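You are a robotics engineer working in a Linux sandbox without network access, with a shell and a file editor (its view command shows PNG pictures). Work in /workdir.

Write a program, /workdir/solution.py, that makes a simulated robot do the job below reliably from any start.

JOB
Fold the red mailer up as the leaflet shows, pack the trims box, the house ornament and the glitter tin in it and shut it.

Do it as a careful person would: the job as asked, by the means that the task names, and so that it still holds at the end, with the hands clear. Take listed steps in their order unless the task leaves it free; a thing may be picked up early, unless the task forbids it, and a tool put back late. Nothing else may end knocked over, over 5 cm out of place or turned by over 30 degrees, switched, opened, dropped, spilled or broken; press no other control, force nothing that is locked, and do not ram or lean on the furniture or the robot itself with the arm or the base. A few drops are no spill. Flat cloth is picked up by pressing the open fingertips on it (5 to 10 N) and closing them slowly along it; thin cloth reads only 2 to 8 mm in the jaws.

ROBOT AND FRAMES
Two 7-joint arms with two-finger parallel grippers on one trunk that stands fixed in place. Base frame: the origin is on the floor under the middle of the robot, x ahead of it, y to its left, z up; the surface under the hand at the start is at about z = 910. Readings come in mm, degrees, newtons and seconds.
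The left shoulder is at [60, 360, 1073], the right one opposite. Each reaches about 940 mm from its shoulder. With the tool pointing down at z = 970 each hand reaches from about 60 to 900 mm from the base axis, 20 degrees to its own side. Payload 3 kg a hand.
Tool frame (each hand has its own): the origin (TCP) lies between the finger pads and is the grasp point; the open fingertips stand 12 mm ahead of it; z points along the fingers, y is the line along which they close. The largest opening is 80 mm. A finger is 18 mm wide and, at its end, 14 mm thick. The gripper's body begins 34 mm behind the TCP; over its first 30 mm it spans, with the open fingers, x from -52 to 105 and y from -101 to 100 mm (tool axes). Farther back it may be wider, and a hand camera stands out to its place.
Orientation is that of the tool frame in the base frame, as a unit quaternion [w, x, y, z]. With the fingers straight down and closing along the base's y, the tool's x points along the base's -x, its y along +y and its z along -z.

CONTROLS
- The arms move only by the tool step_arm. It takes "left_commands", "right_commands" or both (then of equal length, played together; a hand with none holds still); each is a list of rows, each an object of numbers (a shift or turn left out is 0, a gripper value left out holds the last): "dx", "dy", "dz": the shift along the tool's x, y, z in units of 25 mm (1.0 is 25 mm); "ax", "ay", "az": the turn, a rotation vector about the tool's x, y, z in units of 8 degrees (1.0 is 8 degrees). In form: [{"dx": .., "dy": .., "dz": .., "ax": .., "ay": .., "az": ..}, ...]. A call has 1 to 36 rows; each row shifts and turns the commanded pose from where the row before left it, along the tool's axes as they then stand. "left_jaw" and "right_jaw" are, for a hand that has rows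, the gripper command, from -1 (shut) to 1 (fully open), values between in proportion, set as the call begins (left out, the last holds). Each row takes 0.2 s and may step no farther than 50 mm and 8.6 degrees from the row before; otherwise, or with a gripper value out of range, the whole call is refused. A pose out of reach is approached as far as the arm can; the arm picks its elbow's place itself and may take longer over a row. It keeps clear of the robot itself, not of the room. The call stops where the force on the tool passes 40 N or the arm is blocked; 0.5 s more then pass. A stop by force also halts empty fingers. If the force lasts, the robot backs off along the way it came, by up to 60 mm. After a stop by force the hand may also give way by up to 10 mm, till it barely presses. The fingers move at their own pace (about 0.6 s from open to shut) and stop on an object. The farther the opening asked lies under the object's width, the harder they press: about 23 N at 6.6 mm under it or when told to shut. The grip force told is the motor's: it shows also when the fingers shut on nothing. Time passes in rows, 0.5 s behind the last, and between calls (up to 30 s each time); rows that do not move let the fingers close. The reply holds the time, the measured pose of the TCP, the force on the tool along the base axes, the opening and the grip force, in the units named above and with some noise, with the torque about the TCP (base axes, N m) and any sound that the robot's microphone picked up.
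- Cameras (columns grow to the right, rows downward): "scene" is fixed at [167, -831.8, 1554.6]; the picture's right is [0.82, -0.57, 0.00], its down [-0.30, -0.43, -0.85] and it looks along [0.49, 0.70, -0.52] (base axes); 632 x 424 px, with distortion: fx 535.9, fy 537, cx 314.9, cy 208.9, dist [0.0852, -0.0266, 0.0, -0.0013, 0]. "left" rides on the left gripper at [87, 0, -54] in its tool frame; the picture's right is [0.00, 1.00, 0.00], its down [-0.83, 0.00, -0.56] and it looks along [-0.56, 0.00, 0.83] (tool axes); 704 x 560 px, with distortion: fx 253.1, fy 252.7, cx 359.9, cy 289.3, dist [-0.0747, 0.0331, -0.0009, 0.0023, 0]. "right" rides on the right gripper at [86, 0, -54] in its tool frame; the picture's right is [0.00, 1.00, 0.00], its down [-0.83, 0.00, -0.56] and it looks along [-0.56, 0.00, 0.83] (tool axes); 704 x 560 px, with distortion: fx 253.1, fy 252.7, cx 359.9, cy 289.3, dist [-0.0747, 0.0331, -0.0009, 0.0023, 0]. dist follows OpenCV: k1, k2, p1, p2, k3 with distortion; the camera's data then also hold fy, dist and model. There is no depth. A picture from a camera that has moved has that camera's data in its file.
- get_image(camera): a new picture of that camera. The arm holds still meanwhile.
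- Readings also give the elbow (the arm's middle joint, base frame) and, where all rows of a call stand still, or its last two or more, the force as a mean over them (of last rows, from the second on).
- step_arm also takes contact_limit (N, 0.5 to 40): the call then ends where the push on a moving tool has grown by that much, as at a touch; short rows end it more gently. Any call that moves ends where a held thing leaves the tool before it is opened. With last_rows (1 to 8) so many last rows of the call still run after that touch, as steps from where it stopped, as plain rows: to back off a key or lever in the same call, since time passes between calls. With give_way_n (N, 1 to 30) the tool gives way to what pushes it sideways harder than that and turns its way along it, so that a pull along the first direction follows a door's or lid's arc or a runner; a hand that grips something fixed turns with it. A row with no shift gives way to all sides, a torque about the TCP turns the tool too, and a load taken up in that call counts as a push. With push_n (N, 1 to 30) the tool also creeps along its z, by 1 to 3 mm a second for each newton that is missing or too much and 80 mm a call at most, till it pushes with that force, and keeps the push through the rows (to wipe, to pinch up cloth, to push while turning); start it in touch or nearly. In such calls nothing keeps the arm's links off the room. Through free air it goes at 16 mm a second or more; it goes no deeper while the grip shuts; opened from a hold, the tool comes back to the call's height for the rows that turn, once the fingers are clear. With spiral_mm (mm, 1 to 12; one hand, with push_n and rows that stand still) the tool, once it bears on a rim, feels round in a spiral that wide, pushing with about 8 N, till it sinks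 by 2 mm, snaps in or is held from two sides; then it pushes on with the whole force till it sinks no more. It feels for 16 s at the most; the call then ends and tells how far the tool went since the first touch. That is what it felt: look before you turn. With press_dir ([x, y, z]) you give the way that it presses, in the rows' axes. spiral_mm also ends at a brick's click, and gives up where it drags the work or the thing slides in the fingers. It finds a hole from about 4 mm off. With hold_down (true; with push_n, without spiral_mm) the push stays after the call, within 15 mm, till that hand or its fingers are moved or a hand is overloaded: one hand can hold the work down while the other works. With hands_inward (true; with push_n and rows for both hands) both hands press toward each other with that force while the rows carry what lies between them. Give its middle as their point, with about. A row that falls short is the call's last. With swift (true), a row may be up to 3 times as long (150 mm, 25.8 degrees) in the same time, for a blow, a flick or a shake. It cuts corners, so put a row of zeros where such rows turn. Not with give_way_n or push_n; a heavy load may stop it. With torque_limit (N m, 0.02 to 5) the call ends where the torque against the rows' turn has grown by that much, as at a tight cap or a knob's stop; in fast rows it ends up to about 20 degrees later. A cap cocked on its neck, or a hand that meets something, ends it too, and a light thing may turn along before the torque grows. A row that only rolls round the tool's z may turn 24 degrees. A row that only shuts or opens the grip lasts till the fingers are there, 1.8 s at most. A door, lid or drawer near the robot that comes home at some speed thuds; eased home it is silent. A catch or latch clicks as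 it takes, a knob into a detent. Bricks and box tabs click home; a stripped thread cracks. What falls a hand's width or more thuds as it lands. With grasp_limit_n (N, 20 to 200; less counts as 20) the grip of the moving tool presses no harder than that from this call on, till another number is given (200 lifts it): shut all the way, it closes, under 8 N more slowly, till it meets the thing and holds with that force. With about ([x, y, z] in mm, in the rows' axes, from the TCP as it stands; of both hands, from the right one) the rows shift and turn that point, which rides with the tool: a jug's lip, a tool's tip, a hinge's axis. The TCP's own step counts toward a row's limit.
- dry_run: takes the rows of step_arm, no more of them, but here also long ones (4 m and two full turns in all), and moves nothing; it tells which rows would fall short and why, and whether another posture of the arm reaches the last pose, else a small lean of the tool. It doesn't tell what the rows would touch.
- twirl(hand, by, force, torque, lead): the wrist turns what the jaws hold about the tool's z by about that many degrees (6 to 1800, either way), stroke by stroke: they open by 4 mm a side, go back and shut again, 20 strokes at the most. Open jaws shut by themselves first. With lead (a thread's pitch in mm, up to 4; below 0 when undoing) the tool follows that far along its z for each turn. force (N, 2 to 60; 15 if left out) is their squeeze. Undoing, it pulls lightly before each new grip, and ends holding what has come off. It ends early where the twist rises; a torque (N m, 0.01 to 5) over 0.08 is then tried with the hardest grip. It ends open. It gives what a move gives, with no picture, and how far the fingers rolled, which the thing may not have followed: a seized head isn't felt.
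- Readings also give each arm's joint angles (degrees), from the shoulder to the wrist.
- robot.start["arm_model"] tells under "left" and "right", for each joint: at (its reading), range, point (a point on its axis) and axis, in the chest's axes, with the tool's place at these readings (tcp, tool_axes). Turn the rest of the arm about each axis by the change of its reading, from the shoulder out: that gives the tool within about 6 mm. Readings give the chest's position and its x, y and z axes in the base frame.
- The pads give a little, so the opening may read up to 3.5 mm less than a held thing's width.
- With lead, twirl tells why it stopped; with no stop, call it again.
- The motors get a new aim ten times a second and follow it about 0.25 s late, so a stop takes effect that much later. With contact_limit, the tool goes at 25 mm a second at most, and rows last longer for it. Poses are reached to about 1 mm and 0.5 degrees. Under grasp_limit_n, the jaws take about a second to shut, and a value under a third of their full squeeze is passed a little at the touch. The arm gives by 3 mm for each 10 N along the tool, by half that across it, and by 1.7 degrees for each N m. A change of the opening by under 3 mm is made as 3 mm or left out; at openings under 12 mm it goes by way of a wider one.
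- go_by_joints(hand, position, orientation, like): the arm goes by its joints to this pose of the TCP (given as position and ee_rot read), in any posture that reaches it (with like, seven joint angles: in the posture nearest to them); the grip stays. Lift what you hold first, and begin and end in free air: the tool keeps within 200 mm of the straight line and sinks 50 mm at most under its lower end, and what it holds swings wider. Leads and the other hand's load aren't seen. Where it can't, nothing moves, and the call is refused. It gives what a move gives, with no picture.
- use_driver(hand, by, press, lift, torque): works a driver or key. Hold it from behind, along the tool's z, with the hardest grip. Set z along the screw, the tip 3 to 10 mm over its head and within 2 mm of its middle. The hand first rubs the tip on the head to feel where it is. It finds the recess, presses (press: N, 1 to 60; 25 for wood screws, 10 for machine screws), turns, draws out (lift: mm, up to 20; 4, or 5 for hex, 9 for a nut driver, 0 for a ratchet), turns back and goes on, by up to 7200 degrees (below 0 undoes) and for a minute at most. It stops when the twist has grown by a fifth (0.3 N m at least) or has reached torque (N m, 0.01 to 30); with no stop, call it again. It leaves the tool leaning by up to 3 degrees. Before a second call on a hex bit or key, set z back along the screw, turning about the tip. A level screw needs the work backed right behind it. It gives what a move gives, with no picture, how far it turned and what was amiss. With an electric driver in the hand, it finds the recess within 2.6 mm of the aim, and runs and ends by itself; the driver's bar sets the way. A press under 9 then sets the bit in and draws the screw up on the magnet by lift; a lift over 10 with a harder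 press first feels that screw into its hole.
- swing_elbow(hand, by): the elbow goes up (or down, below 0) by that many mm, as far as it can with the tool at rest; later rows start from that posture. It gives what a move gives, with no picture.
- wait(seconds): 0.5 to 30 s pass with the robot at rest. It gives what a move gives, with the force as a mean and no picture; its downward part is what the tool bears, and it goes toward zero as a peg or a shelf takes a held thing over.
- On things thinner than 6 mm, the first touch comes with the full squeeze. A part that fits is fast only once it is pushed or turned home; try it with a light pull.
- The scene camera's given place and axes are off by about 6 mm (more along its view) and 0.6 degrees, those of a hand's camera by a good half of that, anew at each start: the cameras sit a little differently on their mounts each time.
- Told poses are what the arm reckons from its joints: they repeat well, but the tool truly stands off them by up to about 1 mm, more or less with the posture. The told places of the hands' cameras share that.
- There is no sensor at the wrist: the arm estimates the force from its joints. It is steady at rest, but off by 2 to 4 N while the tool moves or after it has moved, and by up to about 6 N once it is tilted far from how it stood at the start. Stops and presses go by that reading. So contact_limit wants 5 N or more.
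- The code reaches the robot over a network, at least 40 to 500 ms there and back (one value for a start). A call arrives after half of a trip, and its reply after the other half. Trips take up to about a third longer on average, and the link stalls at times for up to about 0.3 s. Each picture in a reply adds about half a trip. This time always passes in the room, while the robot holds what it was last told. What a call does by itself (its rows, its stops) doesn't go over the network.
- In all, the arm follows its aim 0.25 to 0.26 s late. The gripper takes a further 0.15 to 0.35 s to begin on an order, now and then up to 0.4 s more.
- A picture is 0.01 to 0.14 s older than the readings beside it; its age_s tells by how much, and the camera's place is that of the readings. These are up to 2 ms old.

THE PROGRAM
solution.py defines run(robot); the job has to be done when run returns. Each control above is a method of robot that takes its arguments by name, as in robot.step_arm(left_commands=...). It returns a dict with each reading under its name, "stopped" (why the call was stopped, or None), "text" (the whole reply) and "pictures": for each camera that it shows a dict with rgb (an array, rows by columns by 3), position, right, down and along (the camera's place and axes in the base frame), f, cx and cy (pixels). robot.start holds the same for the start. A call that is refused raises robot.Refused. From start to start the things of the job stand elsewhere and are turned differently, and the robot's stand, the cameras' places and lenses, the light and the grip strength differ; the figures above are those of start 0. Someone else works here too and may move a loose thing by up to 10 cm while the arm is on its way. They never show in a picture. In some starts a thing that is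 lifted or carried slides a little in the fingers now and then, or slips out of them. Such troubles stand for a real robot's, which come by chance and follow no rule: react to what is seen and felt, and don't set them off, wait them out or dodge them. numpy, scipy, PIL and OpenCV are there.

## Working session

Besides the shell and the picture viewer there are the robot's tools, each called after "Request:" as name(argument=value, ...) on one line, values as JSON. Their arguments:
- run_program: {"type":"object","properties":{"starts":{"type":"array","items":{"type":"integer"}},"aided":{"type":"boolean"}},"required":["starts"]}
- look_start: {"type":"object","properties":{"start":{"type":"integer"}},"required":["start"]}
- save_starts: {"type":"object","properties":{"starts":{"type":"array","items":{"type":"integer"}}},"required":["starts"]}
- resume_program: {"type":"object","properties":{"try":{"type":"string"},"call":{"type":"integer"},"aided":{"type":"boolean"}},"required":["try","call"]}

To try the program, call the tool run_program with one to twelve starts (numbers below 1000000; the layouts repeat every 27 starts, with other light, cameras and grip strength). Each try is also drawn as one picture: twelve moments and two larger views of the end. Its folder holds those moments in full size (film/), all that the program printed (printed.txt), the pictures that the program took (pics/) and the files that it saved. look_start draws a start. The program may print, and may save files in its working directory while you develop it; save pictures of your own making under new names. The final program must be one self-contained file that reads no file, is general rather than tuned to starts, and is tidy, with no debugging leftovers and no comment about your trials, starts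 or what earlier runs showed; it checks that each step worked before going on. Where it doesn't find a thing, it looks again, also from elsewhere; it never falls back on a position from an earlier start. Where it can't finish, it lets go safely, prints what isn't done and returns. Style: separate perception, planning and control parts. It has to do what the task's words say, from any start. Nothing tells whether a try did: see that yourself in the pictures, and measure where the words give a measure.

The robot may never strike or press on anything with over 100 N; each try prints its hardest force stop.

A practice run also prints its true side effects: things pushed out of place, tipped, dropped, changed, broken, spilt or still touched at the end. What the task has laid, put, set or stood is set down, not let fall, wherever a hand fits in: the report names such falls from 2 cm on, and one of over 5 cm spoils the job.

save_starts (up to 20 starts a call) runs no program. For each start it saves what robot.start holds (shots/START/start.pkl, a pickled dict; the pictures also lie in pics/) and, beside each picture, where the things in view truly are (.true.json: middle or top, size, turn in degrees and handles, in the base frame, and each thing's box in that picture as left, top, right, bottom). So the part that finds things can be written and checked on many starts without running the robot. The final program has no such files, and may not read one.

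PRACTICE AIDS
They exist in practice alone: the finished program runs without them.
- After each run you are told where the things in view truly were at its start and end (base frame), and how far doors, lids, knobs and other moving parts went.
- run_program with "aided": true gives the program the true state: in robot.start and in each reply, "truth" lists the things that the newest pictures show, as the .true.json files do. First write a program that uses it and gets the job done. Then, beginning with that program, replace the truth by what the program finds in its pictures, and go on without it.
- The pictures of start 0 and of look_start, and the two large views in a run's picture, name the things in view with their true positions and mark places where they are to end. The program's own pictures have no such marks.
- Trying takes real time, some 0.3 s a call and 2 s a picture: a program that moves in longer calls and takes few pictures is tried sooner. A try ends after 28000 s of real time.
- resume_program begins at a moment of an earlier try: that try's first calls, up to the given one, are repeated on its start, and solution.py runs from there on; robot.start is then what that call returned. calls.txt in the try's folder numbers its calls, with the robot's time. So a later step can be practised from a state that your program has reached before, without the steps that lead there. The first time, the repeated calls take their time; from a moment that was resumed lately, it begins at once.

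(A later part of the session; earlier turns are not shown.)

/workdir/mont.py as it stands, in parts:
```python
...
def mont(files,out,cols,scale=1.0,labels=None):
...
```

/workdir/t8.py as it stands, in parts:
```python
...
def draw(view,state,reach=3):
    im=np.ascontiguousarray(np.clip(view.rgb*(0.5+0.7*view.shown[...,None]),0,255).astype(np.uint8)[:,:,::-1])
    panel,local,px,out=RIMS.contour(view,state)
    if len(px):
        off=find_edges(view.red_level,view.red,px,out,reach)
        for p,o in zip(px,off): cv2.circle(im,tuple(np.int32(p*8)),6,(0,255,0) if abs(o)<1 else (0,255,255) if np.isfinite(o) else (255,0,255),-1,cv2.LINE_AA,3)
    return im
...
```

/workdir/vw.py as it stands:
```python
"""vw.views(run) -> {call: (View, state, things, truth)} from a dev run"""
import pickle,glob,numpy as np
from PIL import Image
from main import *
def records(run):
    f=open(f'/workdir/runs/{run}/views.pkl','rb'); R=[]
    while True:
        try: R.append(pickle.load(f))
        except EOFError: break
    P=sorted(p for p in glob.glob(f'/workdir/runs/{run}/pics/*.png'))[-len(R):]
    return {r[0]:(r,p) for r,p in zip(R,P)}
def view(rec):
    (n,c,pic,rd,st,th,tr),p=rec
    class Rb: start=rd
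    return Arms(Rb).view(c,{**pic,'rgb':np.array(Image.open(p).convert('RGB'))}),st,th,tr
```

Request:
run_program(starts=[7,10,2,0], aided=true)

```text
start 7: the program ran to its end; ended at 1044 s after 692 calls; force stops 0; side effects: none; picture: runs/094_start7/film.png
truly, at the start (base frame, mm): red mailer middle [662.0, 98.0, 911.0], turned -70.0 degrees; trims box middle [624.0, -204.0, 919.0], turned -88.0 degrees; red mailer inside top [666.0, 100.0, 913.0], turned -70.0 degrees; house ornament middle [511.0, -281.0, 919.0], turned 54.0 degrees; glitter tin middle [800.0, -138.0, 919.0], turned -178.0 degrees; red mailer left wall top middle [605.0, 258.0, 911.0], turned to 0.0 degrees (shut 90.0, open 0.0); red mailer left outer wall middle [617.0, 223.0, 911.0], turned to -0.0 degrees (shut 90.0, open 0.0); red mailer left inner wall middle [592.0, 293.0, 911.0], turned to 0.0 degrees (shut 90.0, open 0.0); red mailer left back ear middle [703.0, 240.0, 911.0], turned to 0.0 degrees (shut 90.0, open 0.0); dishwasher tablet middle [620.0, 360.0, 917.0], turned -66.0 degrees; red mailer left front ear middle [540.0, 181.0, 911.0], turned to -0.0 degrees (shut 90.0, open 0.0); snowy tree middle [565.0, -357.0, 957.0], turned -90.0 degrees; dishwasher tablet middle [635.0, 420.0, 917.0], turned -78.0 degrees; window wall middle [442.0, -390.0, 949.0], turned -135.0 degrees; window wall middle [472.0, -420.0, 949.0], turned -135.0 degrees; red mailer left lid wing middle [788.0, 263.0, 911.0], turned to 0.0 degrees (shut 90.0, open 0.0)
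truly, at the end (base frame, mm): red mailer middle [639.0, 96.0, 911.0], turned -88.0 degrees; trims box middle [638.0, 150.0, 922.0], turned 95.0 degrees; red mailer inside top [643.0, 97.0, 913.0], turned -88.0 degrees; house ornament middle [642.0, 40.0, 922.0], turned 92.0 degrees; glitter tin middle [637.0, 99.0, 922.0], turned -168.0 degrees; dishwasher tablet middle [620.0, 360.0, 917.0], turned -66.0 degrees; dishwasher tablet middle [635.0, 420.0, 917.0], turned -78.0 degrees; dishwasher tablet middle [620.0, 480.0, 917.0], turned -90.0 degrees; red mailer tuck flap middle [579.0, 94.0, 1046.0], turned to 30.5 degrees (shut 90.0, open 0.0); red mailer right lid wing middle [639.0, 10.0, 991.0], turned to 90.9 degrees (shut 90.0, open 0.0); red mailer right wall top middle [642.0, 1.0, 980.0], turned to 87.8 degrees (shut 90.0, open 0.0); red mailer left wall top middle [635.0, 192.0, 980.0], turned to 88.3 degrees (shut 90.0, open 0.0); red mailer left lid wing middle [633.0, 184.0, 991.0], turned to 88.8 degrees (shut 90.0, open 0.0); red mailer right outer wall middle [642.0, -2.0, 946.0], turned to 89.6 degrees (shut 90.0, open 0.0); red mailer right inner wall middle [642.0, 5.0, 946.0], turned to 91.6 degrees (shut 90.0, open 0.0); red mailer lid middle [651.0, 97.0, 1011.0], turned to 53.0 degrees (shut 90.0, open 0.0)
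truly, parts that move: red mailer left wall top turns from 90 (shut) to 0 (open) degrees: 0 at the start, 0 to 98.5 on the way, 88.3 at the end; red mailer left outer wall turns from 90 (shut) to 0 (open) degrees: -0 at the start, -0 to 90.3 on the way, 89.6 at the end; red mailer left inner wall turns from 90 (shut) to 0 (open) degrees: 0 at the start, 0 to 109.6 on the way, 91.1 at the end; red mailer left back ear turns from 90 (shut) to 0 (open) degrees: 0 at the start, -26.2 to 131.6 on the way, 89.5 at the end; red mailer left front ear turns from 90 (shut) to 0 (open) degrees: -0 at the start, -28.2 to 124.3 on the way, 89.5 at the end; red mailer left lid wing turns from 90 (shut) to 0 (open) degrees: 0 at the start, -0.6 to 169.8 on the way, 88.8 at the end; red mailer right front ear turns from 90 (shut) to 0 (open) degrees: -0 at the start, -28.2 to 131.3 on the way, 89.5 at the end; red mailer right outer wall turns from 90 (shut) to 0 (open) degrees: -0 at the start, -2 to 90.4 on the way, 89.6 at the end
Trying to pack the glitter tin: the glitter tin isn't seen in the box.
Trying to shut the lid: the lid stands at 56 degrees.
Trying to shut the lid: the mailer has moved.
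Trying to shut the lid: the mailer has moved.
Trying to shut the lid: the mailer has moved.
Trying to shut the lid: the mailer has moved.

start 10: the program ran to its end; ended at 1026 s after 679 calls; force stops 0; side effects: none; picture: runs/094_start10/film.png
truly, at the start (base frame, mm): red mailer middle [644.0, 163.0, 911.0], turned -100.0 degrees; trims box middle [775.0, -152.0, 919.0], turned -19.0 degrees; red mailer inside top [648.0, 162.0, 913.0], turned -100.0 degrees; house ornament middle [576.0, -144.0, 919.0], turned -101.0 degrees; glitter tin middle [680.0, -134.0, 919.0], turned -9.0 degrees; window wall middle [492.0, -290.0, 949.0], turned -135.0 degrees; window wall middle [522.0, -320.0, 949.0], turned -135.0 degrees; red door gable middle [552.0, -350.0, 975.0], turned -135.0 degrees; blue window gable middle [581.0, -380.0, 975.0], turned -135.0 degrees; wall holder middle [537.0, -335.0, 919.0], turned -135.0 degrees; snowy tree middle [615.0, -257.0, 957.0], turned -90.0 degrees; snowy tree middle [668.0, -310.0, 957.0], turned -90.0 degrees; red mailer left front ear middle [579.0, 295.0, 911.0], turned to -0.0 degrees (shut 90.0, open 0.0); red mailer left outer wall middle [666.0, 294.0, 911.0], turned to -0.0 degrees (shut 90.0, open 0.0); red mailer right inner wall middle [609.0, -41.0, 911.0], turned to 0.0 degrees (shut 90.0, open 0.0); red mailer left wall top middle [673.0, 331.0, 911.0], turned to 0.0 degrees (shut 90.0, open 0.0)
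truly, at the end (base frame, mm): red mailer right wall top middle [569.0, 99.0, 980.0], turned to 87.4 degrees (shut 90.0, open 0.0); red mailer left wall top middle [562.0, 289.0, 980.0], turned to 88.3 degrees (shut 90.0, open 0.0); red mailer right lid wing middle [571.0, 107.0, 953.0], turned to 91.0 degrees (shut 90.0, open 0.0); red mailer left lid wing middle [565.0, 281.0, 953.0], turned to 89.1 degrees (shut 90.0, open 0.0); red mailer right outer wall middle [569.0, 95.0, 946.0], turned to 89.6 degrees (shut 90.0, open 0.0); red mailer left outer wall middle [562.0, 292.0, 946.0], turned to 89.6 degrees (shut 90.0, open 0.0); red mailer right inner wall middle [569.0, 103.0, 946.0], turned to 92.0 degrees (shut 90.0, open 0.0); red mailer left inner wall middle [562.0, 285.0, 946.0], turned to 91.1 degrees (shut 90.0, open 0.0); red mailer lid middle [567.0, 194.0, 978.0], turned to 91.5 degrees (shut 90.0, open 0.0); red mailer front wall middle [511.0, 192.0, 945.0], turned to 89.9 degrees (shut 90.0, open 0.0); red mailer tuck flap middle [515.0, 192.0, 946.0], turned to 88.1 degrees (shut 90.0, open 0.0); dishwasher tablet middle [670.0, 460.0, 917.0], turned -66.0 degrees; dishwasher program dial middle [503.0, 415.0, 797.0], turned to 0.0 degrees (shut 0.0, open 240.0); dishwasher tablet middle [685.0, 520.0, 917.0], turned -78.0 degrees; dishwasher start button middle [512.0, 132.0, 791.0], slid to -0.0 (shut 0.0, open 2.0); window wall middle [492.0, -290.0, 949.0], turned -135.0 degrees
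truly, parts that move: red mailer left front ear turns from 90 (shut) to 0 (open) degrees: -0 at the start, -27.9 to 124.5 on the way, 89.5 at the end; red mailer left outer wall turns from 90 (shut) to 0 (open) degrees: -0 at the start, -0.1 to 90.3 on the way, 89.6 at the end; red mailer right inner wall turns from 90 (shut) to 0 (open) degrees: 0 at the start, 0 to 123.4 on the way, 92 at the end; red mailer left wall top turns from 90 (shut) to 0 (open) degrees: 0 at the start, 0 to 99.3 on the way, 88.3 at the end; red mailer right wall top turns from 90 (shut) to 0 (open) degrees: 0 at the start, -0.7 to 89.3 on the way, 87.4 at the end; red mailer right outer wall turns from 90 (shut) to 0 (open) degrees: -0 at the start, -1.7 to 90.4 on the way, 89.6 at the end; red mailer left inner wall turns from 90 (shut) to 0 (open) degrees: 0 at the start, 0 to 109.8 on the way, 91.1 at the end; red mailer right back ear turns from 90 (shut) to 0 (open) degrees: 0 at the start, -5.6 to 134.9 on the way, 89.5 at the end
Trying to raise the back wall: a move of the right hand is out of reach.
Trying to raise the back wall: a move of the right hand is out of reach.

start 2: the program ran to its end; ended at 1411 s after 758 calls; force stops 0; side effects: none; picture: runs/094_start2/film.png
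truly, at the start (base frame, mm): red mailer middle [630.0, 126.0, 911.0], turned -92.0 degrees; trims box middle [798.0, -95.0, 919.0], turned 25.0 degrees; red mailer inside top [634.0, 126.0, 913.0], turned -92.0 degrees; house ornament middle [500.0, -160.0, 919.0], turned -166.0 degrees; glitter tin middle [640.0, -185.0, 919.0], turned -36.0 degrees; red door gable middle [502.0, -350.0, 975.0], turned -135.0 degrees; window wall middle [442.0, -290.0, 949.0], turned -135.0 degrees; window wall middle [472.0, -320.0, 949.0], turned -135.0 degrees; snowy tree middle [565.0, -257.0, 957.0], turned -90.0 degrees; blue window gable middle [531.0, -380.0, 975.0], turned -135.0 degrees; red mailer left front ear middle [546.0, 248.0, 911.0], turned to -0.0 degrees (shut 90.0, open 0.0); red mailer front wall middle [542.0, 129.0, 911.0], turned to 0.0 degrees (shut 90.0, open 0.0); snowy tree middle [618.0, -310.0, 957.0], turned -90.0 degrees; red mailer left outer wall middle [633.0, 259.0, 911.0], turned to -0.0 degrees (shut 90.0, open 0.0); wall holder middle [487.0, -335.0, 919.0], turned -135.0 degrees; red mailer left wall top middle [634.0, 296.0, 911.0], turned to 0.0 degrees (shut 90.0, open 0.0)
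truly, at the end (base frame, mm): red mailer left wall top middle [564.0, 243.0, 979.0], turned to 93.8 degrees (shut 90.0, open 0.0); red mailer right wall top middle [567.0, 53.0, 980.0], turned to 88.7 degrees (shut 90.0, open 0.0); red mailer left lid wing middle [567.0, 234.0, 953.0], turned to 93.9 degrees (shut 90.0, open 0.0); red mailer right lid wing middle [569.0, 63.0, 953.0], turned to 93.4 degrees (shut 90.0, open 0.0); red mailer left outer wall middle [564.0, 247.0, 946.0], turned to 89.6 degrees (shut 90.0, open 0.0); red mailer right outer wall middle [567.0, 50.0, 946.0], turned to 89.6 degrees (shut 90.0, open 0.0); red mailer right inner wall middle [567.0, 57.0, 946.0], turned to 90.7 degrees (shut 90.0, open 0.0); red mailer left inner wall middle [564.0, 240.0, 946.0], turned to 85.6 degrees (shut 90.0, open 0.0); red mailer lid middle [567.0, 148.0, 978.0], turned to 91.5 degrees (shut 90.0, open 0.0); red mailer front wall middle [512.0, 147.0, 945.0], turned to 89.6 degrees (shut 90.0, open 0.0); red mailer tuck flap middle [515.0, 148.0, 946.0], turned to 88.1 degrees (shut 90.0, open 0.0); dishwasher tablet middle [620.0, 460.0, 917.0], turned -66.0 degrees; window wall middle [442.0, -290.0, 949.0], turned -135.0 degrees; snowy tree middle [565.0, -257.0, 957.0], turned -90.0 degrees; dishwasher tablet middle [635.0, 520.0, 917.0], turned -78.0 degrees; window wall middle [472.0, -320.0, 949.0], turned -135.0 degrees
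truly, parts that move: red mailer left front ear turns from 90 (shut) to 0 (open) degrees: -0 at the start, -27.9 to 127.1 on the way, 89.5 at the end; red mailer front wall turns from 90 (shut) to 0 (open) degrees: 0 at the start, 0 to 147.3 on the way, 89.6 at the end; red mailer left outer wall turns from 90 (shut) to 0 (open) degrees: -0 at the start, -0 to 90.4 on the way, 89.6 at the end; red mailer left wall top turns from 90 (shut) to 0 (open) degrees: 0 at the start, 0 to 99.2 on the way, 93.8 at the end; red mailer right wall top turns from 90 (shut) to 0 (open) degrees: 0 at the start, -0.5 to 98.8 on the way, 88.7 at the end; red mailer right outer wall turns from 90 (shut) to 0 (open) degrees: -0 at the start, -1.3 to 90.4 on the way, 89.6 at the end; red mailer right inner wall turns from 90 (shut) to 0 (open) degrees: 0 at the start, 0 to 109.9 on the way, 90.7 at the end; red mailer left inner wall turns from 90 (shut) to 0 (open) degrees: 0 at the start, -0.1 to 109.8 on the way, 85.6 at the end
Trying to raise the back wall: the left hand missed the card.
Trying to pack the trims box: the thing left the fingers.
Trying to pack the trims box: stopped in row 4 (right hand): the arm was blocked (forearm on something outside).
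Trying to pack the trims box: the thing left the fingers.

start 0: the program ran to its end; ended at 1100 s after 616 calls; force stops 1, the hardest at 40 N; side effects: none; picture: runs/094_start0/film.png
truly, at the start (base frame, mm): red mailer middle [593.0, 109.0, 911.0], turned -66.0 degrees; trims box middle [669.0, -227.0, 919.0], turned 82.0 degrees; red mailer inside top [596.0, 110.0, 913.0], turned -66.0 degrees; house ornament middle [480.0, -78.0, 919.0], turned -33.0 degrees; glitter tin middle [473.0, -224.0, 919.0], turned 100.0 degrees; snowy tree middle [568.0, -360.0, 957.0], turned -90.0 degrees; snowy tree middle [515.0, -307.0, 957.0], turned -90.0 degrees; blue window gable middle [481.0, -430.0, 975.0], turned -135.0 degrees; red door gable middle [452.0, -400.0, 975.0], turned -135.0 degrees; red mailer left back ear middle [624.0, 252.0, 911.0], turned to 0.0 degrees (shut 90.0, open 0.0); red mailer left lid wing middle [707.0, 281.0, 911.0], turned to 0.0 degrees (shut 90.0, open 0.0); red mailer left outer wall middle [540.0, 230.0, 911.0], turned to -0.0 degrees (shut 90.0, open 0.0); window wall middle [422.0, -370.0, 949.0], turned -135.0 degrees; red mailer left wall top middle [524.0, 264.0, 911.0], turned to 0.0 degrees (shut 90.0, open 0.0); red mailer back wall middle [674.0, 144.0, 911.0], turned to -0.0 degrees (shut 90.0, open 0.0); red mailer lid middle [753.0, 179.0, 911.0], turned to -0.0 degrees (shut 90.0, open 0.0)
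truly, at the end (base frame, mm): red mailer right wall top middle [520.0, -14.0, 980.0], turned to 89.6 degrees (shut 90.0, open 0.0); red mailer left wall top middle [520.0, 176.0, 980.0], turned to 89.0 degrees (shut 90.0, open 0.0); red mailer right lid wing middle [523.0, -5.0, 953.0], turned to 92.9 degrees (shut 90.0, open 0.0); red mailer left lid wing middle [523.0, 168.0, 953.0], turned to 90.5 degrees (shut 90.0, open 0.0); red mailer right outer wall middle [520.0, -18.0, 946.0], turned to 89.6 degrees (shut 90.0, open 0.0); red mailer left outer wall middle [520.0, 179.0, 946.0], turned to 89.6 degrees (shut 90.0, open 0.0); red mailer right inner wall middle [520.0, -11.0, 946.0], turned to 89.8 degrees (shut 90.0, open 0.0); red mailer left inner wall middle [520.0, 172.0, 946.0], turned to 90.4 degrees (shut 90.0, open 0.0); red mailer lid middle [522.0, 81.0, 978.0], turned to 91.5 degrees (shut 90.0, open 0.0); red mailer front wall middle [466.0, 81.0, 945.0], turned to 89.8 degrees (shut 90.0, open 0.0); red mailer tuck flap middle [469.0, 81.0, 946.0], turned to 88.1 degrees (shut 90.0, open 0.0); dishwasher tablet middle [570.0, 410.0, 917.0], turned -66.0 degrees; window wall middle [392.0, -340.0, 949.0], turned -135.0 degrees; snowy tree middle [515.0, -307.0, 957.0], turned -90.0 degrees; window wall middle [422.0, -370.0, 949.0], turned -135.0 degrees; dishwasher tablet middle [585.0, 470.0, 917.0], turned -78.0 degrees
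truly, parts that move: red mailer left back ear turns from 90 (shut) to 0 (open) degrees: 0 at the start, -23.7 to 134.8 on the way, 89.5 at the end; red mailer left lid wing turns from 90 (shut) to 0 (open) degrees: 0 at the start, -0.8 to 172 on the way, 90.5 at the end; red mailer left outer wall turns from 90 (shut) to 0 (open) degrees: -0 at the start, -0 to 90.4 on the way, 89.6 at the end; red mailer left wall top turns from 90 (shut) to 0 (open) degrees: 0 at the start, 0 to 99.1 on the way, 89 at the end; red mailer back wall turns from 90 (shut) to 0 (open) degrees: -0 at the start, -0.1 to 147.2 on the way, 90.2 at the end; red mailer lid turns from 90 (shut) to 0 (open) degrees: -0 at the start, -7.1 to 91.5 on the way, 91.5 at the end; red mailer right outer wall turns from 90 (shut) to 0 (open) degrees: -0 at the start, -1.6 to 90.4 on the way, 89.6 at the end; red mailer right wall top turns from 90 (shut) to 0 (open) degrees: 0 at the start, -0.6 to 99.2 on the way, 89.6 at the end
Trying to pack the glitter tin: the glitter tin isn't seen in the box.
```

```bash
cd /workdir
cat > tr.sh <<'E'
# bash tr.sh RUN [before] : the moves before each trouble
for d in /workdir/runs/$1*; do echo "-- $(basename $d) $(tail -1 $d/log.txt | cut -c1-60)"; grep -aE -B${2:-4} "${3:-TROUBLE|Traceback}" $d/log.txt | sed -E 's/ \| \[.*//' | cut -c1-${W:-170}; done
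E
bash tr.sh 094_start10 5; bash tr.sh 094_start2 5;  bash tr.sh 094_start0 3 'TROUBLE|passed its'
```

```text
-- 094_start10 == END call 679 t=1025
  .#144 t=206 raise_back_wall>crease_back_wall:1803 l p[ 670  308 1038] F[3 3 1] w80.0 llw=3 row=2 rfe=-6 l=3 bw=48
  .#146 t=211 raise_back_wall>crease_back_wall:1804 l p[490 313 994] F[5 1 3] w80.0 llw=9 lfe=-7 rbe=-1 rfe=-6 lbe=-1 l=9
  .#148 t=219 crease_back_wall>ease_off:1370 r p[ 570    2 1020] F[-1 -1  0] w59.6 llw=7 lfe=-7 rbe=-4 lbe=-4 l=7 rfe=-6
  .#149 t=222 crease_back_wall>ease_off:1370 r p[ 570    2 1044] F[0 0 0] w59.6 llw=7 lfe=-7 lbe=-4 l=7 fw=81
  #150 DRY crease_back_wall>_in_reach:1407 right hand would fall short: row 15 (row 15: the arm is stretched; short by 5.0 mm and 2.0 degrees; another posture of the arm 
== TROUBLE #150 a move of the right hand is out of reach
--
  .#203 t=304 raise_back_wall>crease_back_wall:1803 l p[ 640  311 1047] F[2 4 2] w80.0 rfe=-6 bw=70
  .#205 t=309 raise_back_wall>crease_back_wall:1804 l p[489 313 995] F[7 2 3] w80.0 llw=8 lfe=-7 rbe=-3 rfe=-6 l=10
  .#207 t=317 crease_back_wall>ease_off:1370 r p[ 570    1 1020] F[-1  0 -1] w59.6 llw=7 lfe=-7 l=8 rbe=-5 rfe=-6 fw=81
  .#208 t=319 crease_back_wall>ease_off:1370 r p[ 570    1 1044] F[ 1 -1 -1] w59.6 llw=7 lfe=-7 l=8 fw=81 lbe=-5
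  #209 DRY crease_back_wall>_in_reach:1407 right hand would fall short: row 15 (row 15: the arm is stretched; short by 4.0 mm and 2.0 degrees; another posture of the arm 
== TROUBLE #209 a move of the right hand is out of reach
-- 094_start2 == END call 758 t=1409
  .#87 t=165 crease_back_wall>lift_by_wing:1828 r p[ 492   83 1033] F[0 2 0] w2.8 fw=68 rfe=-11 row=5 lfe=-11 rwt=2
  .#89 t=168 crease_back_wall>lift_by_wing:1829 l p[ 714  246 1029] F[-1  0  1] w80.0 fw=68 rfe=-11 row=5 lfe=-11 rwt=2
  .#91 MOVED red mailer [ 551  130 1007  -90] -> [545 151 938 -90  29] since 89
  .#91 t=172 crease_back_wall>lift_by_wing:1830 r p[488 120 944] F[2 0 2] w2.8 l p[ 682  262 1059] F[-1 -2 -1] w80.0 fw=102 llw=2 rfe=-11 bw=1 lfe=-11
  .#92 t=175 lift_by_wing>shut_on_card:1482 l p[ 682  263 1059] F[ 1  0 -1] w6.2 llw=-2 fw=111 rfe=-11 bw=2 lfe=-11
== TROUBLE #92 the left hand missed the card
--
  .#480 t=881 pick_up>grip:1640 r p[789 -89 958] F[1 1 0] w70.2 
  .#481 t=882 pick_up>grip:1641 r p[796 -93 926] F[1 1 0] w70.2 
  .#482 t=885 pick_up>grip:1642 r p[796 -92 926] F[1 0 0] w51.3  HELD[3.7 0.8 6.1] tilt 0
  .#483 t=887 pick_up>grip:1643 r p[790 -88 956] F[ 2  1 -1] w41.4  HELD[11.6  1.3 35.3] tilt 0
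  #483 pick_up>grip:1643 stopped in row 3 (right hand): the held thing left the tool; the commanded pose is now the measured one
== TROUBLE #483 the thing left the fingers
--
  .#507 t=934 pick_up>come_over:1611 r p[ 774  -76 1018] F[1 2 1] w69.9 
 #508 trims box True [793 -89  45] err (array([ 0.5, -0.6,  0. ,  0.6]), 0) [236.3 225.5   9. ]
  .#510 t=937 pick_up>grip:1640 r p[783 -82 958] F[1 2 1] w69.9 
  .#511 t=939 pick_up>grip:1641 r p[794 -89 947] F[1 2 0] w69.9 
  #511 pick_up>grip:1641 stopped in row 4 (right hand): the arm was blocked (forearm on something outside); the commanded pose is now t
== TROUBLE #511 stopped in row 4 (right hand): the arm was blocked (forearm on something outside)
--
  .#565 t=1036 pack>carry:1670 r p[ 568  183 1024] F[0 2 0] w48.1  HELD[ 1.2  0.6 19.9] tilt 21
 #567 check pack>check_place:1475 0.77 [ 0.8 -0.2  0.2]
  .#569 MOVED trims box [ 569  190 1006   90] -> [569 206 922  90   0] since 567
  .#569 t=1040 pack:1987 r p[568 191 949] F[1 1 0] w0.0 
  #569 pack:1987 stopped in row 8 (right hand): the held thing left the tool; the commanded pose is now the measured one
== TROUBLE #569 the thing left the fingers
-- 094_start0 == END call 616 t=1099
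  .#132 t=245 raise_back_wall>crease_back_wall:1803 l p[ 599  192 1039] F[2 0 0] w79.9 llw=2 row=1 rfe=-7 l=2 bw=44
  .#134 t=250 raise_back_wall>crease_back_wall:1804 l p[421 192 993] F[ 2 -2  4] w79.9 llw=8 lfe=-8 rfe=-7
  .#136 t=252 crease_back_wall>ease_off:1370 r p[ 507 -119  927] F[ 1  1 -1] w59.5 llw=7 lfe=-8 rbe=-1 rfe=-7 lbe=-2
  #136 crease_back_wall>ease_off:1370 stopped in row 2 (right hand): the force on the tool passed its limit at 40 N (the readings are from after the
--
  .#494 t=876 pack:1988 r p[522  82 950] F[ 1  0 -2] w56.8 
  .#496 t=879 pack:1991 r p[ 522   83 1040] F[ 2  0 -2] w56.8 
 #497 glitter tin False [523  82 120] err (array([ -1.3,  -1.7,  -8. , -87. ]), 21) [-1.7  4.3 20. ]
== TROUBLE #497 the glitter tin isn't seen in the box
```

```bash
cd /workdir; sed -n '/^== 12/,$p' runs/094_start7/log.txt | sed -E 's/ \| \[.*//' | cut -c1-150 | head -64; grep -h MOVED runs/094_start*/log.txt | grep mailer | cut -c1-110 | awk '{print}' | head -50 | tail -32
```

```text
== 12 shut the lid call 602 t=904
  .#604 t=911 lower_lid>approach:1450 l p[ 472  343 1094] F[0 2 2] w69.8 rlw=91 llw=84
  .#606 t=913 lower_lid>approach:1452 l p[ 557  210 1010] F[0 4 2] w69.8 llw=84
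  .#608 t=916 lower_lid>approach:1450 r p[ 475 -136 1094] F[0 2 1] w49.9 llw=84
  .#610 t=919 lower_lid>approach:1452 r p[ 604  104 1176] F[0 1 1] w49.9 llw=84 rlw=91
 #611 check lower_lid>check_place:1475 0.85 [-0.2 -2.8  0. ]
  .#612 t=920 hold_down>press:1358 l p[558 212 995] F[1 3 2] w69.8 llw=84 rlw=91
  .#613 t=922 hold_down>press:1361 l p[559 212 990] F[ 0  3 22] w69.8 llw=84 rlw=91
  .#614 t=923 hold_down>press:1363 l p[560 212 990] F[ 0  3 22] w69.8 llw=84 rlw=91
  .#615 t=924 shut_lid>lower_lid:2033 r p[ 617  104 1128] F[0 0 0] w49.9 llw=84 rlw=91
  .#616 t=926 shut_lid>lower_lid:2034 r p[ 612  104 1128] F[ 1 -1  0] w6.6 tf=1 llw=84 rlw=91
  .#618 t=929 shut_lid>lower_lid:2035 r p[ 593  105 1098] F[-2 -1  4] w7.2 tf=76 llw=84 l=-5 rlw=91 bw=86
  .#620 t=931 shut_lid>lower_lid:2036 r p[ 590  105 1111] F[0 2 1] w6.6 tf=45 llw=84 rlw=91
  #620 shut_lid>lower_lid:2036 stopped in row 6 (right hand): the held thing left the tool; the commanded pose is now the measured one
  .#621 t=932 shut_lid>lower_lid:2036 r p[ 587  104 1117] F[0 0 0] w5.0 tf=35 llw=84 rlw=91
  #621 shut_lid>lower_lid:2036 stopped in row 3 (right hand): the held thing left the tool; the commanded pose is now the measured one
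  .#622 t=933 shut_lid>lower_lid:2036 r p[ 587  104 1117] F[0 0 0] w5.0 tf=35 llw=84 rlw=91
  .#623 t=935 lower_lid>let_go:1495 r p[ 587  104 1116] F[ 1  0 -1] w29.9 tf=35 llw=84 rlw=91
  .#624 t=936 lower_lid>let_go:1496 r p[ 557  104 1150] F[ 1 -1  0] w29.9 llw=84 tf=35 rlw=91
  .#626 t=940 shut_lid>lower_lid:2039 r p[ 606  120 1125] F[1 0 0] w0.0 tf=35 llw=84 rlw=91
  .#628 t=948 shut_lid>lower_lid:2040 r p[ 505  120 1013] F[-6 -2  6] w0.0 tf=37 l=81 rlw=91 bw=85
  .#629 t=952 shut_lid>lower_lid:2040 r p[501 120 995] F[-3 -2  9] w0.0 tf=28 bw=86 rlw=91
  .#630 t=955 shut_lid>lower_lid:2041 r p[489 119 994] F[ 1 -2  2] w0.0 tf=31 l=85 rlw=91
  .#631 t=956 shut_lid>lower_lid:2043 r p[ 443  118 1007] F[ 2 -2  2] w0.0 tf=34 l=70 rlw=91
  .#632 t=958 lower_lid>ease_off:1370 l p[558 212 999] F[1 2 1] w69.8 tf=36 l=70 rlw=91
  .#634 t=959 shut_lid>lower_lid:2045 l p[ 558  282 1029] F[0 1 2] w69.8 tf=37 l=70 rlw=91
  .#636 t=963 shut_lid>lower_lid:2047 r p[ 550  104 1047] F[1 0 0] w0.0 l=52 tf=37 rlw=91
  .#638 t=971 shut_lid>lower_lid:2048 r p[532 104 997] F[-1 -2 10] w0.0 l=87 tf=29 rlw=91
  .#640 t=974 shut_lid>lower_lid:2049 r p[ 532  104 1083] F[ 0  1 -1] w0.0 tf=29 l=53 rlw=91
  .#642 t=980 look>retire:1459 r p[ 449  -57 1145] F[ 0 -2  1] w0.0 l=53 tf=29 rlw=91
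  .#644 t=988 look>retire:1459 l p[ 448  263 1145] F[1 2 1] w69.8 tf=29 rlw=91 l=53
 #646 lower_lid>look 0.80 [558 103 -89] err [ 0.4  0.9 -0.4] l=53+3 t=29+1 rw=91+5 rt=88+1 lw=89-84
== TROUBLE #646 the lid stands at 56 degrees
 #648 begin>look 0.81 [558 103 -89] err [ 0.4  1.  -0.4] l=53+2 t=29+1 rw=91+4 rt=88+1 lw=89-84
  .#650 t=995 hold_front>approach:1450 r p[ 475 -138 1095] F[-1  0  1] w36.0 tf=29 rlw=91
  .#652 MOVED red mailer [558 102 911 -89] -> [575 155 911 -93   0] since 650
  .#652 MOVED trims box [562 154 922  89] -> [581 207 922  88   0] since 650
  .#652 MOVED house ornament [564  48 922  93] -> [575  99 922  90   0] since 650
  .#652 MOVED glitter tin [ 562  102  922 -170] -> [ 577  155  922 -175    0] since 650
  .#652 t=997 hold_front>approach:1452 r p[ 505   61 1033] F[0 1 1] w36.0 tf=29 l=55
 #653 check hold_front>check_place:1475 0.80 [14.2 54.  -3.9]
== TROUBLE #653 the mailer has moved
  .#655 t=1001 go_back:1388 r p[ 476 -138 1096] F[0 1 0] w36.0 tf=29 l=53
  .#657 t=1004 look>retire:1459 r p[ 451  -59 1146] F[ 0 -1 -2] w36.0 tf=29 l=53
 #659 begin>look 0.82 [575 156 -94] err [-0.3  0.8 -0.5] l=53+0 t=29+1 rw=91+4 rt=88+2
  .#661 t=1009 hold_front>approach:1450 l p[ 504  400 1095] F[0 0 2] w35.8 
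  .#663 MOVED red mailer [575 155 911 -93] -> [595  95 911 -88   0] since 661
  .#663 MOVED trims box [581 207 922  88] -> [596 149 922  93   0] since 661
  .#663 MOVED house ornament [575  99 922  90] -> [598  40 922  93   0] since 661
  .#663 MOVED glitter tin [ 577  155  922 -175] -> [ 596   97  922 -170    0] since 661
  .#663 t=1011 hold_front>approach:1452 l p[ 523  188 1025] F[0 2 3] w35.7 tf=29 l=60
 #664 check hold_front>check_place:1475 0.65 [ 19.7 -59.3   4.8]
== TROUBLE #664 the mailer has moved
  .#666 t=1015 go_back:1388 l p[ 504  401 1095] F[1 0 1] w35.8 tf=29 l=52
  .#668 t=1016 look>retire:1459 r p[ 456    2 1146] F[ 0 -2  0] w36.0 tf=29 l=52
  .#670 t=1020 look>retire:1459 l p[ 475  323 1146] F[2 1 2] w35.8 tf=29 l=52
 #672 begin>look 0.81 [595  98 -89] err [-0.4  2.6 -0.5] l=52-0 t=29+1 rw=91+3 rt=88+2 lt=88+1
  .#674 t=1024 hold_front>approach:1450 r p[ 516 -146 1096] F[0 2 0] w36.0 tf=29
  .#676 MOVED red mailer [595  95 911 -88] -> [618 156 911 -93   0] since 674
  .#676 MOVED trims box [596 149 922  93] -> [622 210 922  89   0] since 674
  .#676 MOVED house ornament [598  40 922  93] -> [617  97 922  89   0] since 674
  .#676 MOVED glitter tin [ 596   97  922 -170] -> [ 618  159  922 -174    0] since 674
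  .#676 t=1026 hold_front>approach:1452 r p[ 542   66 1026] F[-1 -2  0] w35.8 tf=29 l=58
 #677 check hold_front>check_place:1475 0.80 [21.3 60.9 -4.7]
  .#332 MOVED red mailer [564 193 912 -88] -> [561 201 974 -88  20] since 330
  .#335 MOVED red mailer [561 201 974 -88] -> [564 193 912 -87   0] since 333
  .#407 MOVED red mailer [560 192 912 -88] -> [560 183 956 -88  26] since 405
  .#410 MOVED red mailer [560 182 956 -88] -> [560 193 912 -88   0] since 408
  .#27 MOVED red mailer [630 126 911 -91] -> [552 150 911 -90   0] since 25
  .#87 MOVED red mailer [551 150 912 -90] -> [ 551  130 1007  -90   28] since 85
  .#91 MOVED red mailer [ 551  130 1007  -90] -> [545 151 938 -90  29] since 89
  .#96 MOVED red mailer [545 151 938 -90] -> [ 551  131 1007  -90   28] since 94
  .#100 MOVED red mailer [ 551  130 1007  -90] -> [552 151 912 -90   0] since 98
  .#128 MOVED red mailer [552 151 912 -90] -> [ 551  130 1006  -90   27] since 126
  .#132 MOVED red mailer [ 551  130 1007  -90] -> [545 150 938 -91  29] since 130
  .#140 MOVED red mailer [544 150 940 -90] -> [551 150 914 -89   2] since 138
  .#186 MOVED red mailer [543 141 912 -84] -> [560 150 912 -90   0] since 185
  .#300 MOVED red mailer [560 149 911 -90] -> [559 158 976 -91  20] since 298
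  .#303 MOVED red mailer [559 158 975 -91] -> [561 150 912 -90   0] since 301
  .#353 MOVED red mailer [558 148 912 -90] -> [622 160 911 -91   0] since 351
  .#370 MOVED red mailer [621 160 912 -91] -> [559 151 912 -90   0] since 368
  .#402 MOVED red mailer [560 151 912 -90] -> [560 141 956 -90  26] since 400
  .#405 MOVED red mailer [560 141 956 -90] -> [560 152 912 -90   0] since 403
  .#83 MOVED red mailer [662  99 911 -70] -> [550  98 912 -90   0] since 81
  .#143 MOVED red mailer [551  98 912 -90] -> [ 550   77 1006  -90   27] since 141
  .#147 MOVED red mailer [ 550   77 1006  -90] -> [544  96 938 -90  29] since 145
  .#155 MOVED red mailer [543  96 941 -90] -> [550  95 914 -89   2] since 153
  .#201 MOVED red mailer [545  90 912 -82] -> [559  99 911 -90   0] since 200
  .#313 MOVED red mailer [559  99 912 -90] -> [559 108 977 -90  20] since 311
  .#316 MOVED red mailer [558 108 976 -90] -> [559 100 913 -89   1] since 314
  .#391 MOVED red mailer [557  99 912 -89] -> [557  88 954 -89  25] since 389
  .#394 MOVED red mailer [557  88 954 -89] -> [557  98 912 -90   0] since 392
  .#652 MOVED red mailer [558 102 911 -89] -> [575 155 911 -93   0] since 650
  .#663 MOVED red mailer [575 155 911 -93] -> [595  95 911 -88   0] since 661
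  .#676 MOVED red mailer [595  95 911 -88] -> [618 156 911 -93   0] since 674
  .#689 MOVED red mailer [618 157 911 -93] -> [639  97 911 -88   0] since 687
```

```bash
cd /workdir; grep -h -E "^ #[0-9]+ (trims|house|glit).* (12\.|20\.|1[0-9]\.[0-9]) *\]" runs/094_start*/log.txt | cut -c1-120; grep -h HELD runs/094_start2/log.txt | sed -E 's/ \| \[.*//; s/ F\[[^]]*\]//' | cut -c1-120; grep -E "#(480|481|510|511) " runs/094_start2/log.txt | cut -c1-200; grep -E "lower_lid:20(35|40|41) " runs/094_start{0,2,10}/log.txt | sed -E 's/ \| \[.*//; s/.*log.txt://' | cut -c1-150; grep -h "fold_wing>look" runs/094*/log.txt | cut -c1-150
python - <<'E'
import vw,t8; from main import *; from mont import mont
R=vw.records('094_start7'); ims=[]
for k in (645,646):
    v,st,th,tr=vw.view(R[k]); st=vw.view(R[648])[1]; ims.append(t8.draw(v,{**st,'left wing':89}))
mont(ims,'view/a.png',2,.9)
E
```

```text
 #427 trims box True [523 137  89] err (array([0.7, 0.7, 0. , 0.3]), 0) [-53.5   2.2  12. ]
 #467 house ornament True [523  31 -89] err (array([ 1.5, -0.9,  0. , -0.4]), 0) [51.5  2.3 12. ]
 #497 glitter tin False [523  82 120] err (array([ -1.3,  -1.7,  -8. , -87. ]), 21) [-1.7  4.3 20. ]
 #497 trims box True [567 246 -90] err (array([-0.3,  1.1,  0. ,  0.5]), 0) [-50.2   3.7  12. ]
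 #631 house ornament True [571  95 -89] err (array([ 1.1, -1.8,  0. ,  0.1]), 0) [51.7  3.4 12. ]
 #457 trims box True [564 157  89] err (array([ 0.8,  2.1,  0. , -0.2]), 0) [-52.9   2.9  12. ]
 #516 house ornament True [564  55  89] err (array([-0.5,  1.7,  0. , -0.6]), 0) [51.6  4.2 12. ]
  .#482 t=885 pick_up>grip:1642 r p[796 -92 926] w51.3  HELD[3.7 0.8 6.1] tilt 0
  .#483 t=887 pick_up>grip:1643 r p[790 -88 956] w41.4  HELD[11.6  1.3 35.3] tilt 0
  .#544 t=998 pick_up>grip:1642 r p[789 -86 927] w50.4  HELD[-0.5  0.2  8.2] tilt 0
  .#545 t=1000 pick_up>grip:1643 r p[783 -83 957] w50.4  HELD[-1.1  0.   7.8] tilt 0
  .#548 t=1006 park>carry:1670 r p[ 711 -109  957] w50.1  HELD[-1.2  0.   8.3] tilt 1
  .#549 t=1008 pick_up>park:1681 r p[ 716 -103  926] w50.1  HELD[-1.1  0.1  8.4] tilt 0
  .#562 t=1026 pick_up>grip:1642 r p[ 717 -102  930] w48.3  HELD[-1.3  0.3 10.8] tilt 0
  .#563 t=1027 pick_up>grip:1643 r p[ 714 -104  961] w48.3  HELD[-0.8  0.1 16.3] tilt 2
  .#565 t=1036 pack>carry:1670 r p[ 568  183 1024] w48.1  HELD[ 1.2  0.6 19.9] tilt 21
  .#602 t=1097 pick_up>grip:1642 r p[ 497 -155  926] w49.5  HELD[ 3.9 -0.2  8.5] tilt 0
  .#603 t=1099 pick_up>grip:1643 r p[ 496 -150  958] w49.5  HELD[ 3.4 -0.2  7.8] tilt 0
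  .#606 t=1109 park>carry:1670 r p[ 725 -143  956] w49.2  HELD[ 2.8 -0.3 13.9] tilt 1
  .#607 t=1111 pick_up>park:1681 r p[ 729 -140  931] w49.2  HELD[ 2.4 -0.2 13.1] tilt 0
  .#620 t=1133 pick_up>grip:1642 r p[ 728 -140  930] w49.2  HELD[-5.7  0.9 11.4] tilt 0
  .#621 t=1134 pick_up>grip:1643 r p[ 726 -141  961] w49.2  HELD[-5.9  0.9 11. ] tilt 0
  .#623 t=1142 pack>carry:1670 r p[ 561  115 1024] w49.2  HELD[-5.3  0.9 11. ] tilt 20
  .#627 t=1147 pack:1987 r p[564 103 940] w49.2  HELD[-5.9  0.8 11.6] tilt 20
  .#648 t=1187 pick_up>grip:1642 r p[ 642 -185  930] w49.9  HELD[-0.3 -1.1 11.2] tilt 0
  .#649 t=1188 pick_up>grip:1643 r p[ 643 -183  961] w49.9  HELD[-0.4  0.1 11.4] tilt 0
  .#651 t=1197 pack>carry:1670 r p[ 483  -95 1094] w49.7  HELD[-0.7  0.5 13.4] tilt 5
  .#653 t=1202 pack>carry:1670 r p[ 567  147 1034] w49.7  HELD[ 0.1  0.3 13.6] tilt 1
  .#657 t=1208 pack:1987 r p[567 147 953] w49.7  HELD[-0.2  0.1 12.9] tilt 1
  .#480 t=881 pick_up>grip:1640 r p[789 -89 958] F[1 1 0] w70.2  | [ 19  45   7  72 -27  58  77]
  .#481 t=882 pick_up>grip:1641 r p[796 -93 926] F[1 1 0] w70.2  | [ 19  48   6  71 -27  55  78]
  .#510 t=937 pick_up>grip:1640 r p[783 -82 958] F[1 2 1] w69.9  | [ 38  44 -20  77  -5  50  61]
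  .#511 t=939 pick_up>grip:1641 r p[794 -89 947] F[1 2 0] w69.9  | [ 37  45 -19  76  -4  48  61]
  #511 pick_up>grip:1641 stopped in row 4 (right hand): the arm was blocked (forearm on something outside); the commanded pose is now t
== TROUBLE #511 stopped in row 4 (right hand): the arm was blocked (forearm on something outside)
  .#589 t=1037 shut_lid>lower_lid:2035 r p[ 553   82 1098] F[-1 -2  2] w6.9 tf=76 l=-5 rlw=93 bw=87
  .#598 t=1058 shut_lid>lower_lid:2040 r p[ 467   98 1013] F[-4 -3  2] w0.0 tf=101 l=71 rlw=92
  .#599 t=1061 shut_lid>lower_lid:2040 r p[462  98 992] F[-4 -2  1] w0.0 tf=96 l=82 rlw=92 bw=86
  .#600 t=1063 shut_lid>lower_lid:2041 r p[450  98 993] F[ 2 -1 -2] w0.0 tf=97 l=80 rlw=92
  .#731 t=1344 shut_lid>lower_lid:2035 r p[ 600  148 1097] F[-1  3  2] w6.9 tf=77 lwt=94 liw=85 llw=94 l=-5 rlw=93 bw=86
  .#740 t=1366 shut_lid>lower_lid:2040 r p[ 512  162 1012] F[-5  4  3] w0.0 lwt=94 llw=93 tf=108 liw=85 l=67 rlw=93
  .#741 t=1370 shut_lid>lower_lid:2040 r p[506 162 992] F[-4  3  3] w0.0 lwt=94 tf=98 llw=93 liw=85 l=79 rlw=93
  .#742 t=1372 shut_lid>lower_lid:2041 r p[496 161 993] F[1 4 0] w0.0 lwt=94 llw=93 tf=98 liw=85 l=77 rlw=93
  .#651 t=968 shut_lid>lower_lid:2035 r p[ 600  197 1098] F[-2  2 -2] w6.8 tf=77 llw=86 l=-6 bw=86
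  .#661 t=986 shut_lid>lower_lid:2040 r p[ 510  210 1013] F[-5 -1  1] w0.0 tf=105 l=67 rwt=87
  .#662 t=989 shut_lid>lower_lid:2040 r p[505 210 992] F[-4 -1 -1] w0.0 tf=98 l=79
  .#663 t=991 shut_lid>lower_lid:2041 r p[493 209 993] F[ 0  0 -5] w0.0 tf=99 l=77
 #549 fold_wing>look 0.91 [520  82 -90] err [ 1.  -0.  -0.3] lw=92-0
 #573 fold_wing>look 0.91 [520  82 -90] err [ 1.   0.2 -0.3] rw=93-1
 #611 fold_wing>look 0.89 [565 195 -88] err [-0.3 -0.2 -0.2] rt=87+2 ri=91-2 lw=92-0 lt=88+1
 #635 fold_wing>look 0.88 [564 195 -88] err [-1.   0.2 -0.2] rt=87+2 ri=91-2 lw=86+3 lt=88+1
 #691 fold_wing>look 0.91 [565 147 -89] err [ 0.2 -1.2 -0.5] lw=94-0
 #715 fold_wing>look 0.91 [565 147 -90] err [ 0.5 -1.1 -0.7] rw=93-0 lw=94+0
 #578 fold_wing>look 0.87 [560 104 -90] err [0.3 1.3 0.1] rt=88+1
 #602 fold_wing>look 0.86 [559 104 -90] err [-0.2  2.2  0.3] rw=91-0 rt=88+1 lw=84+5
```

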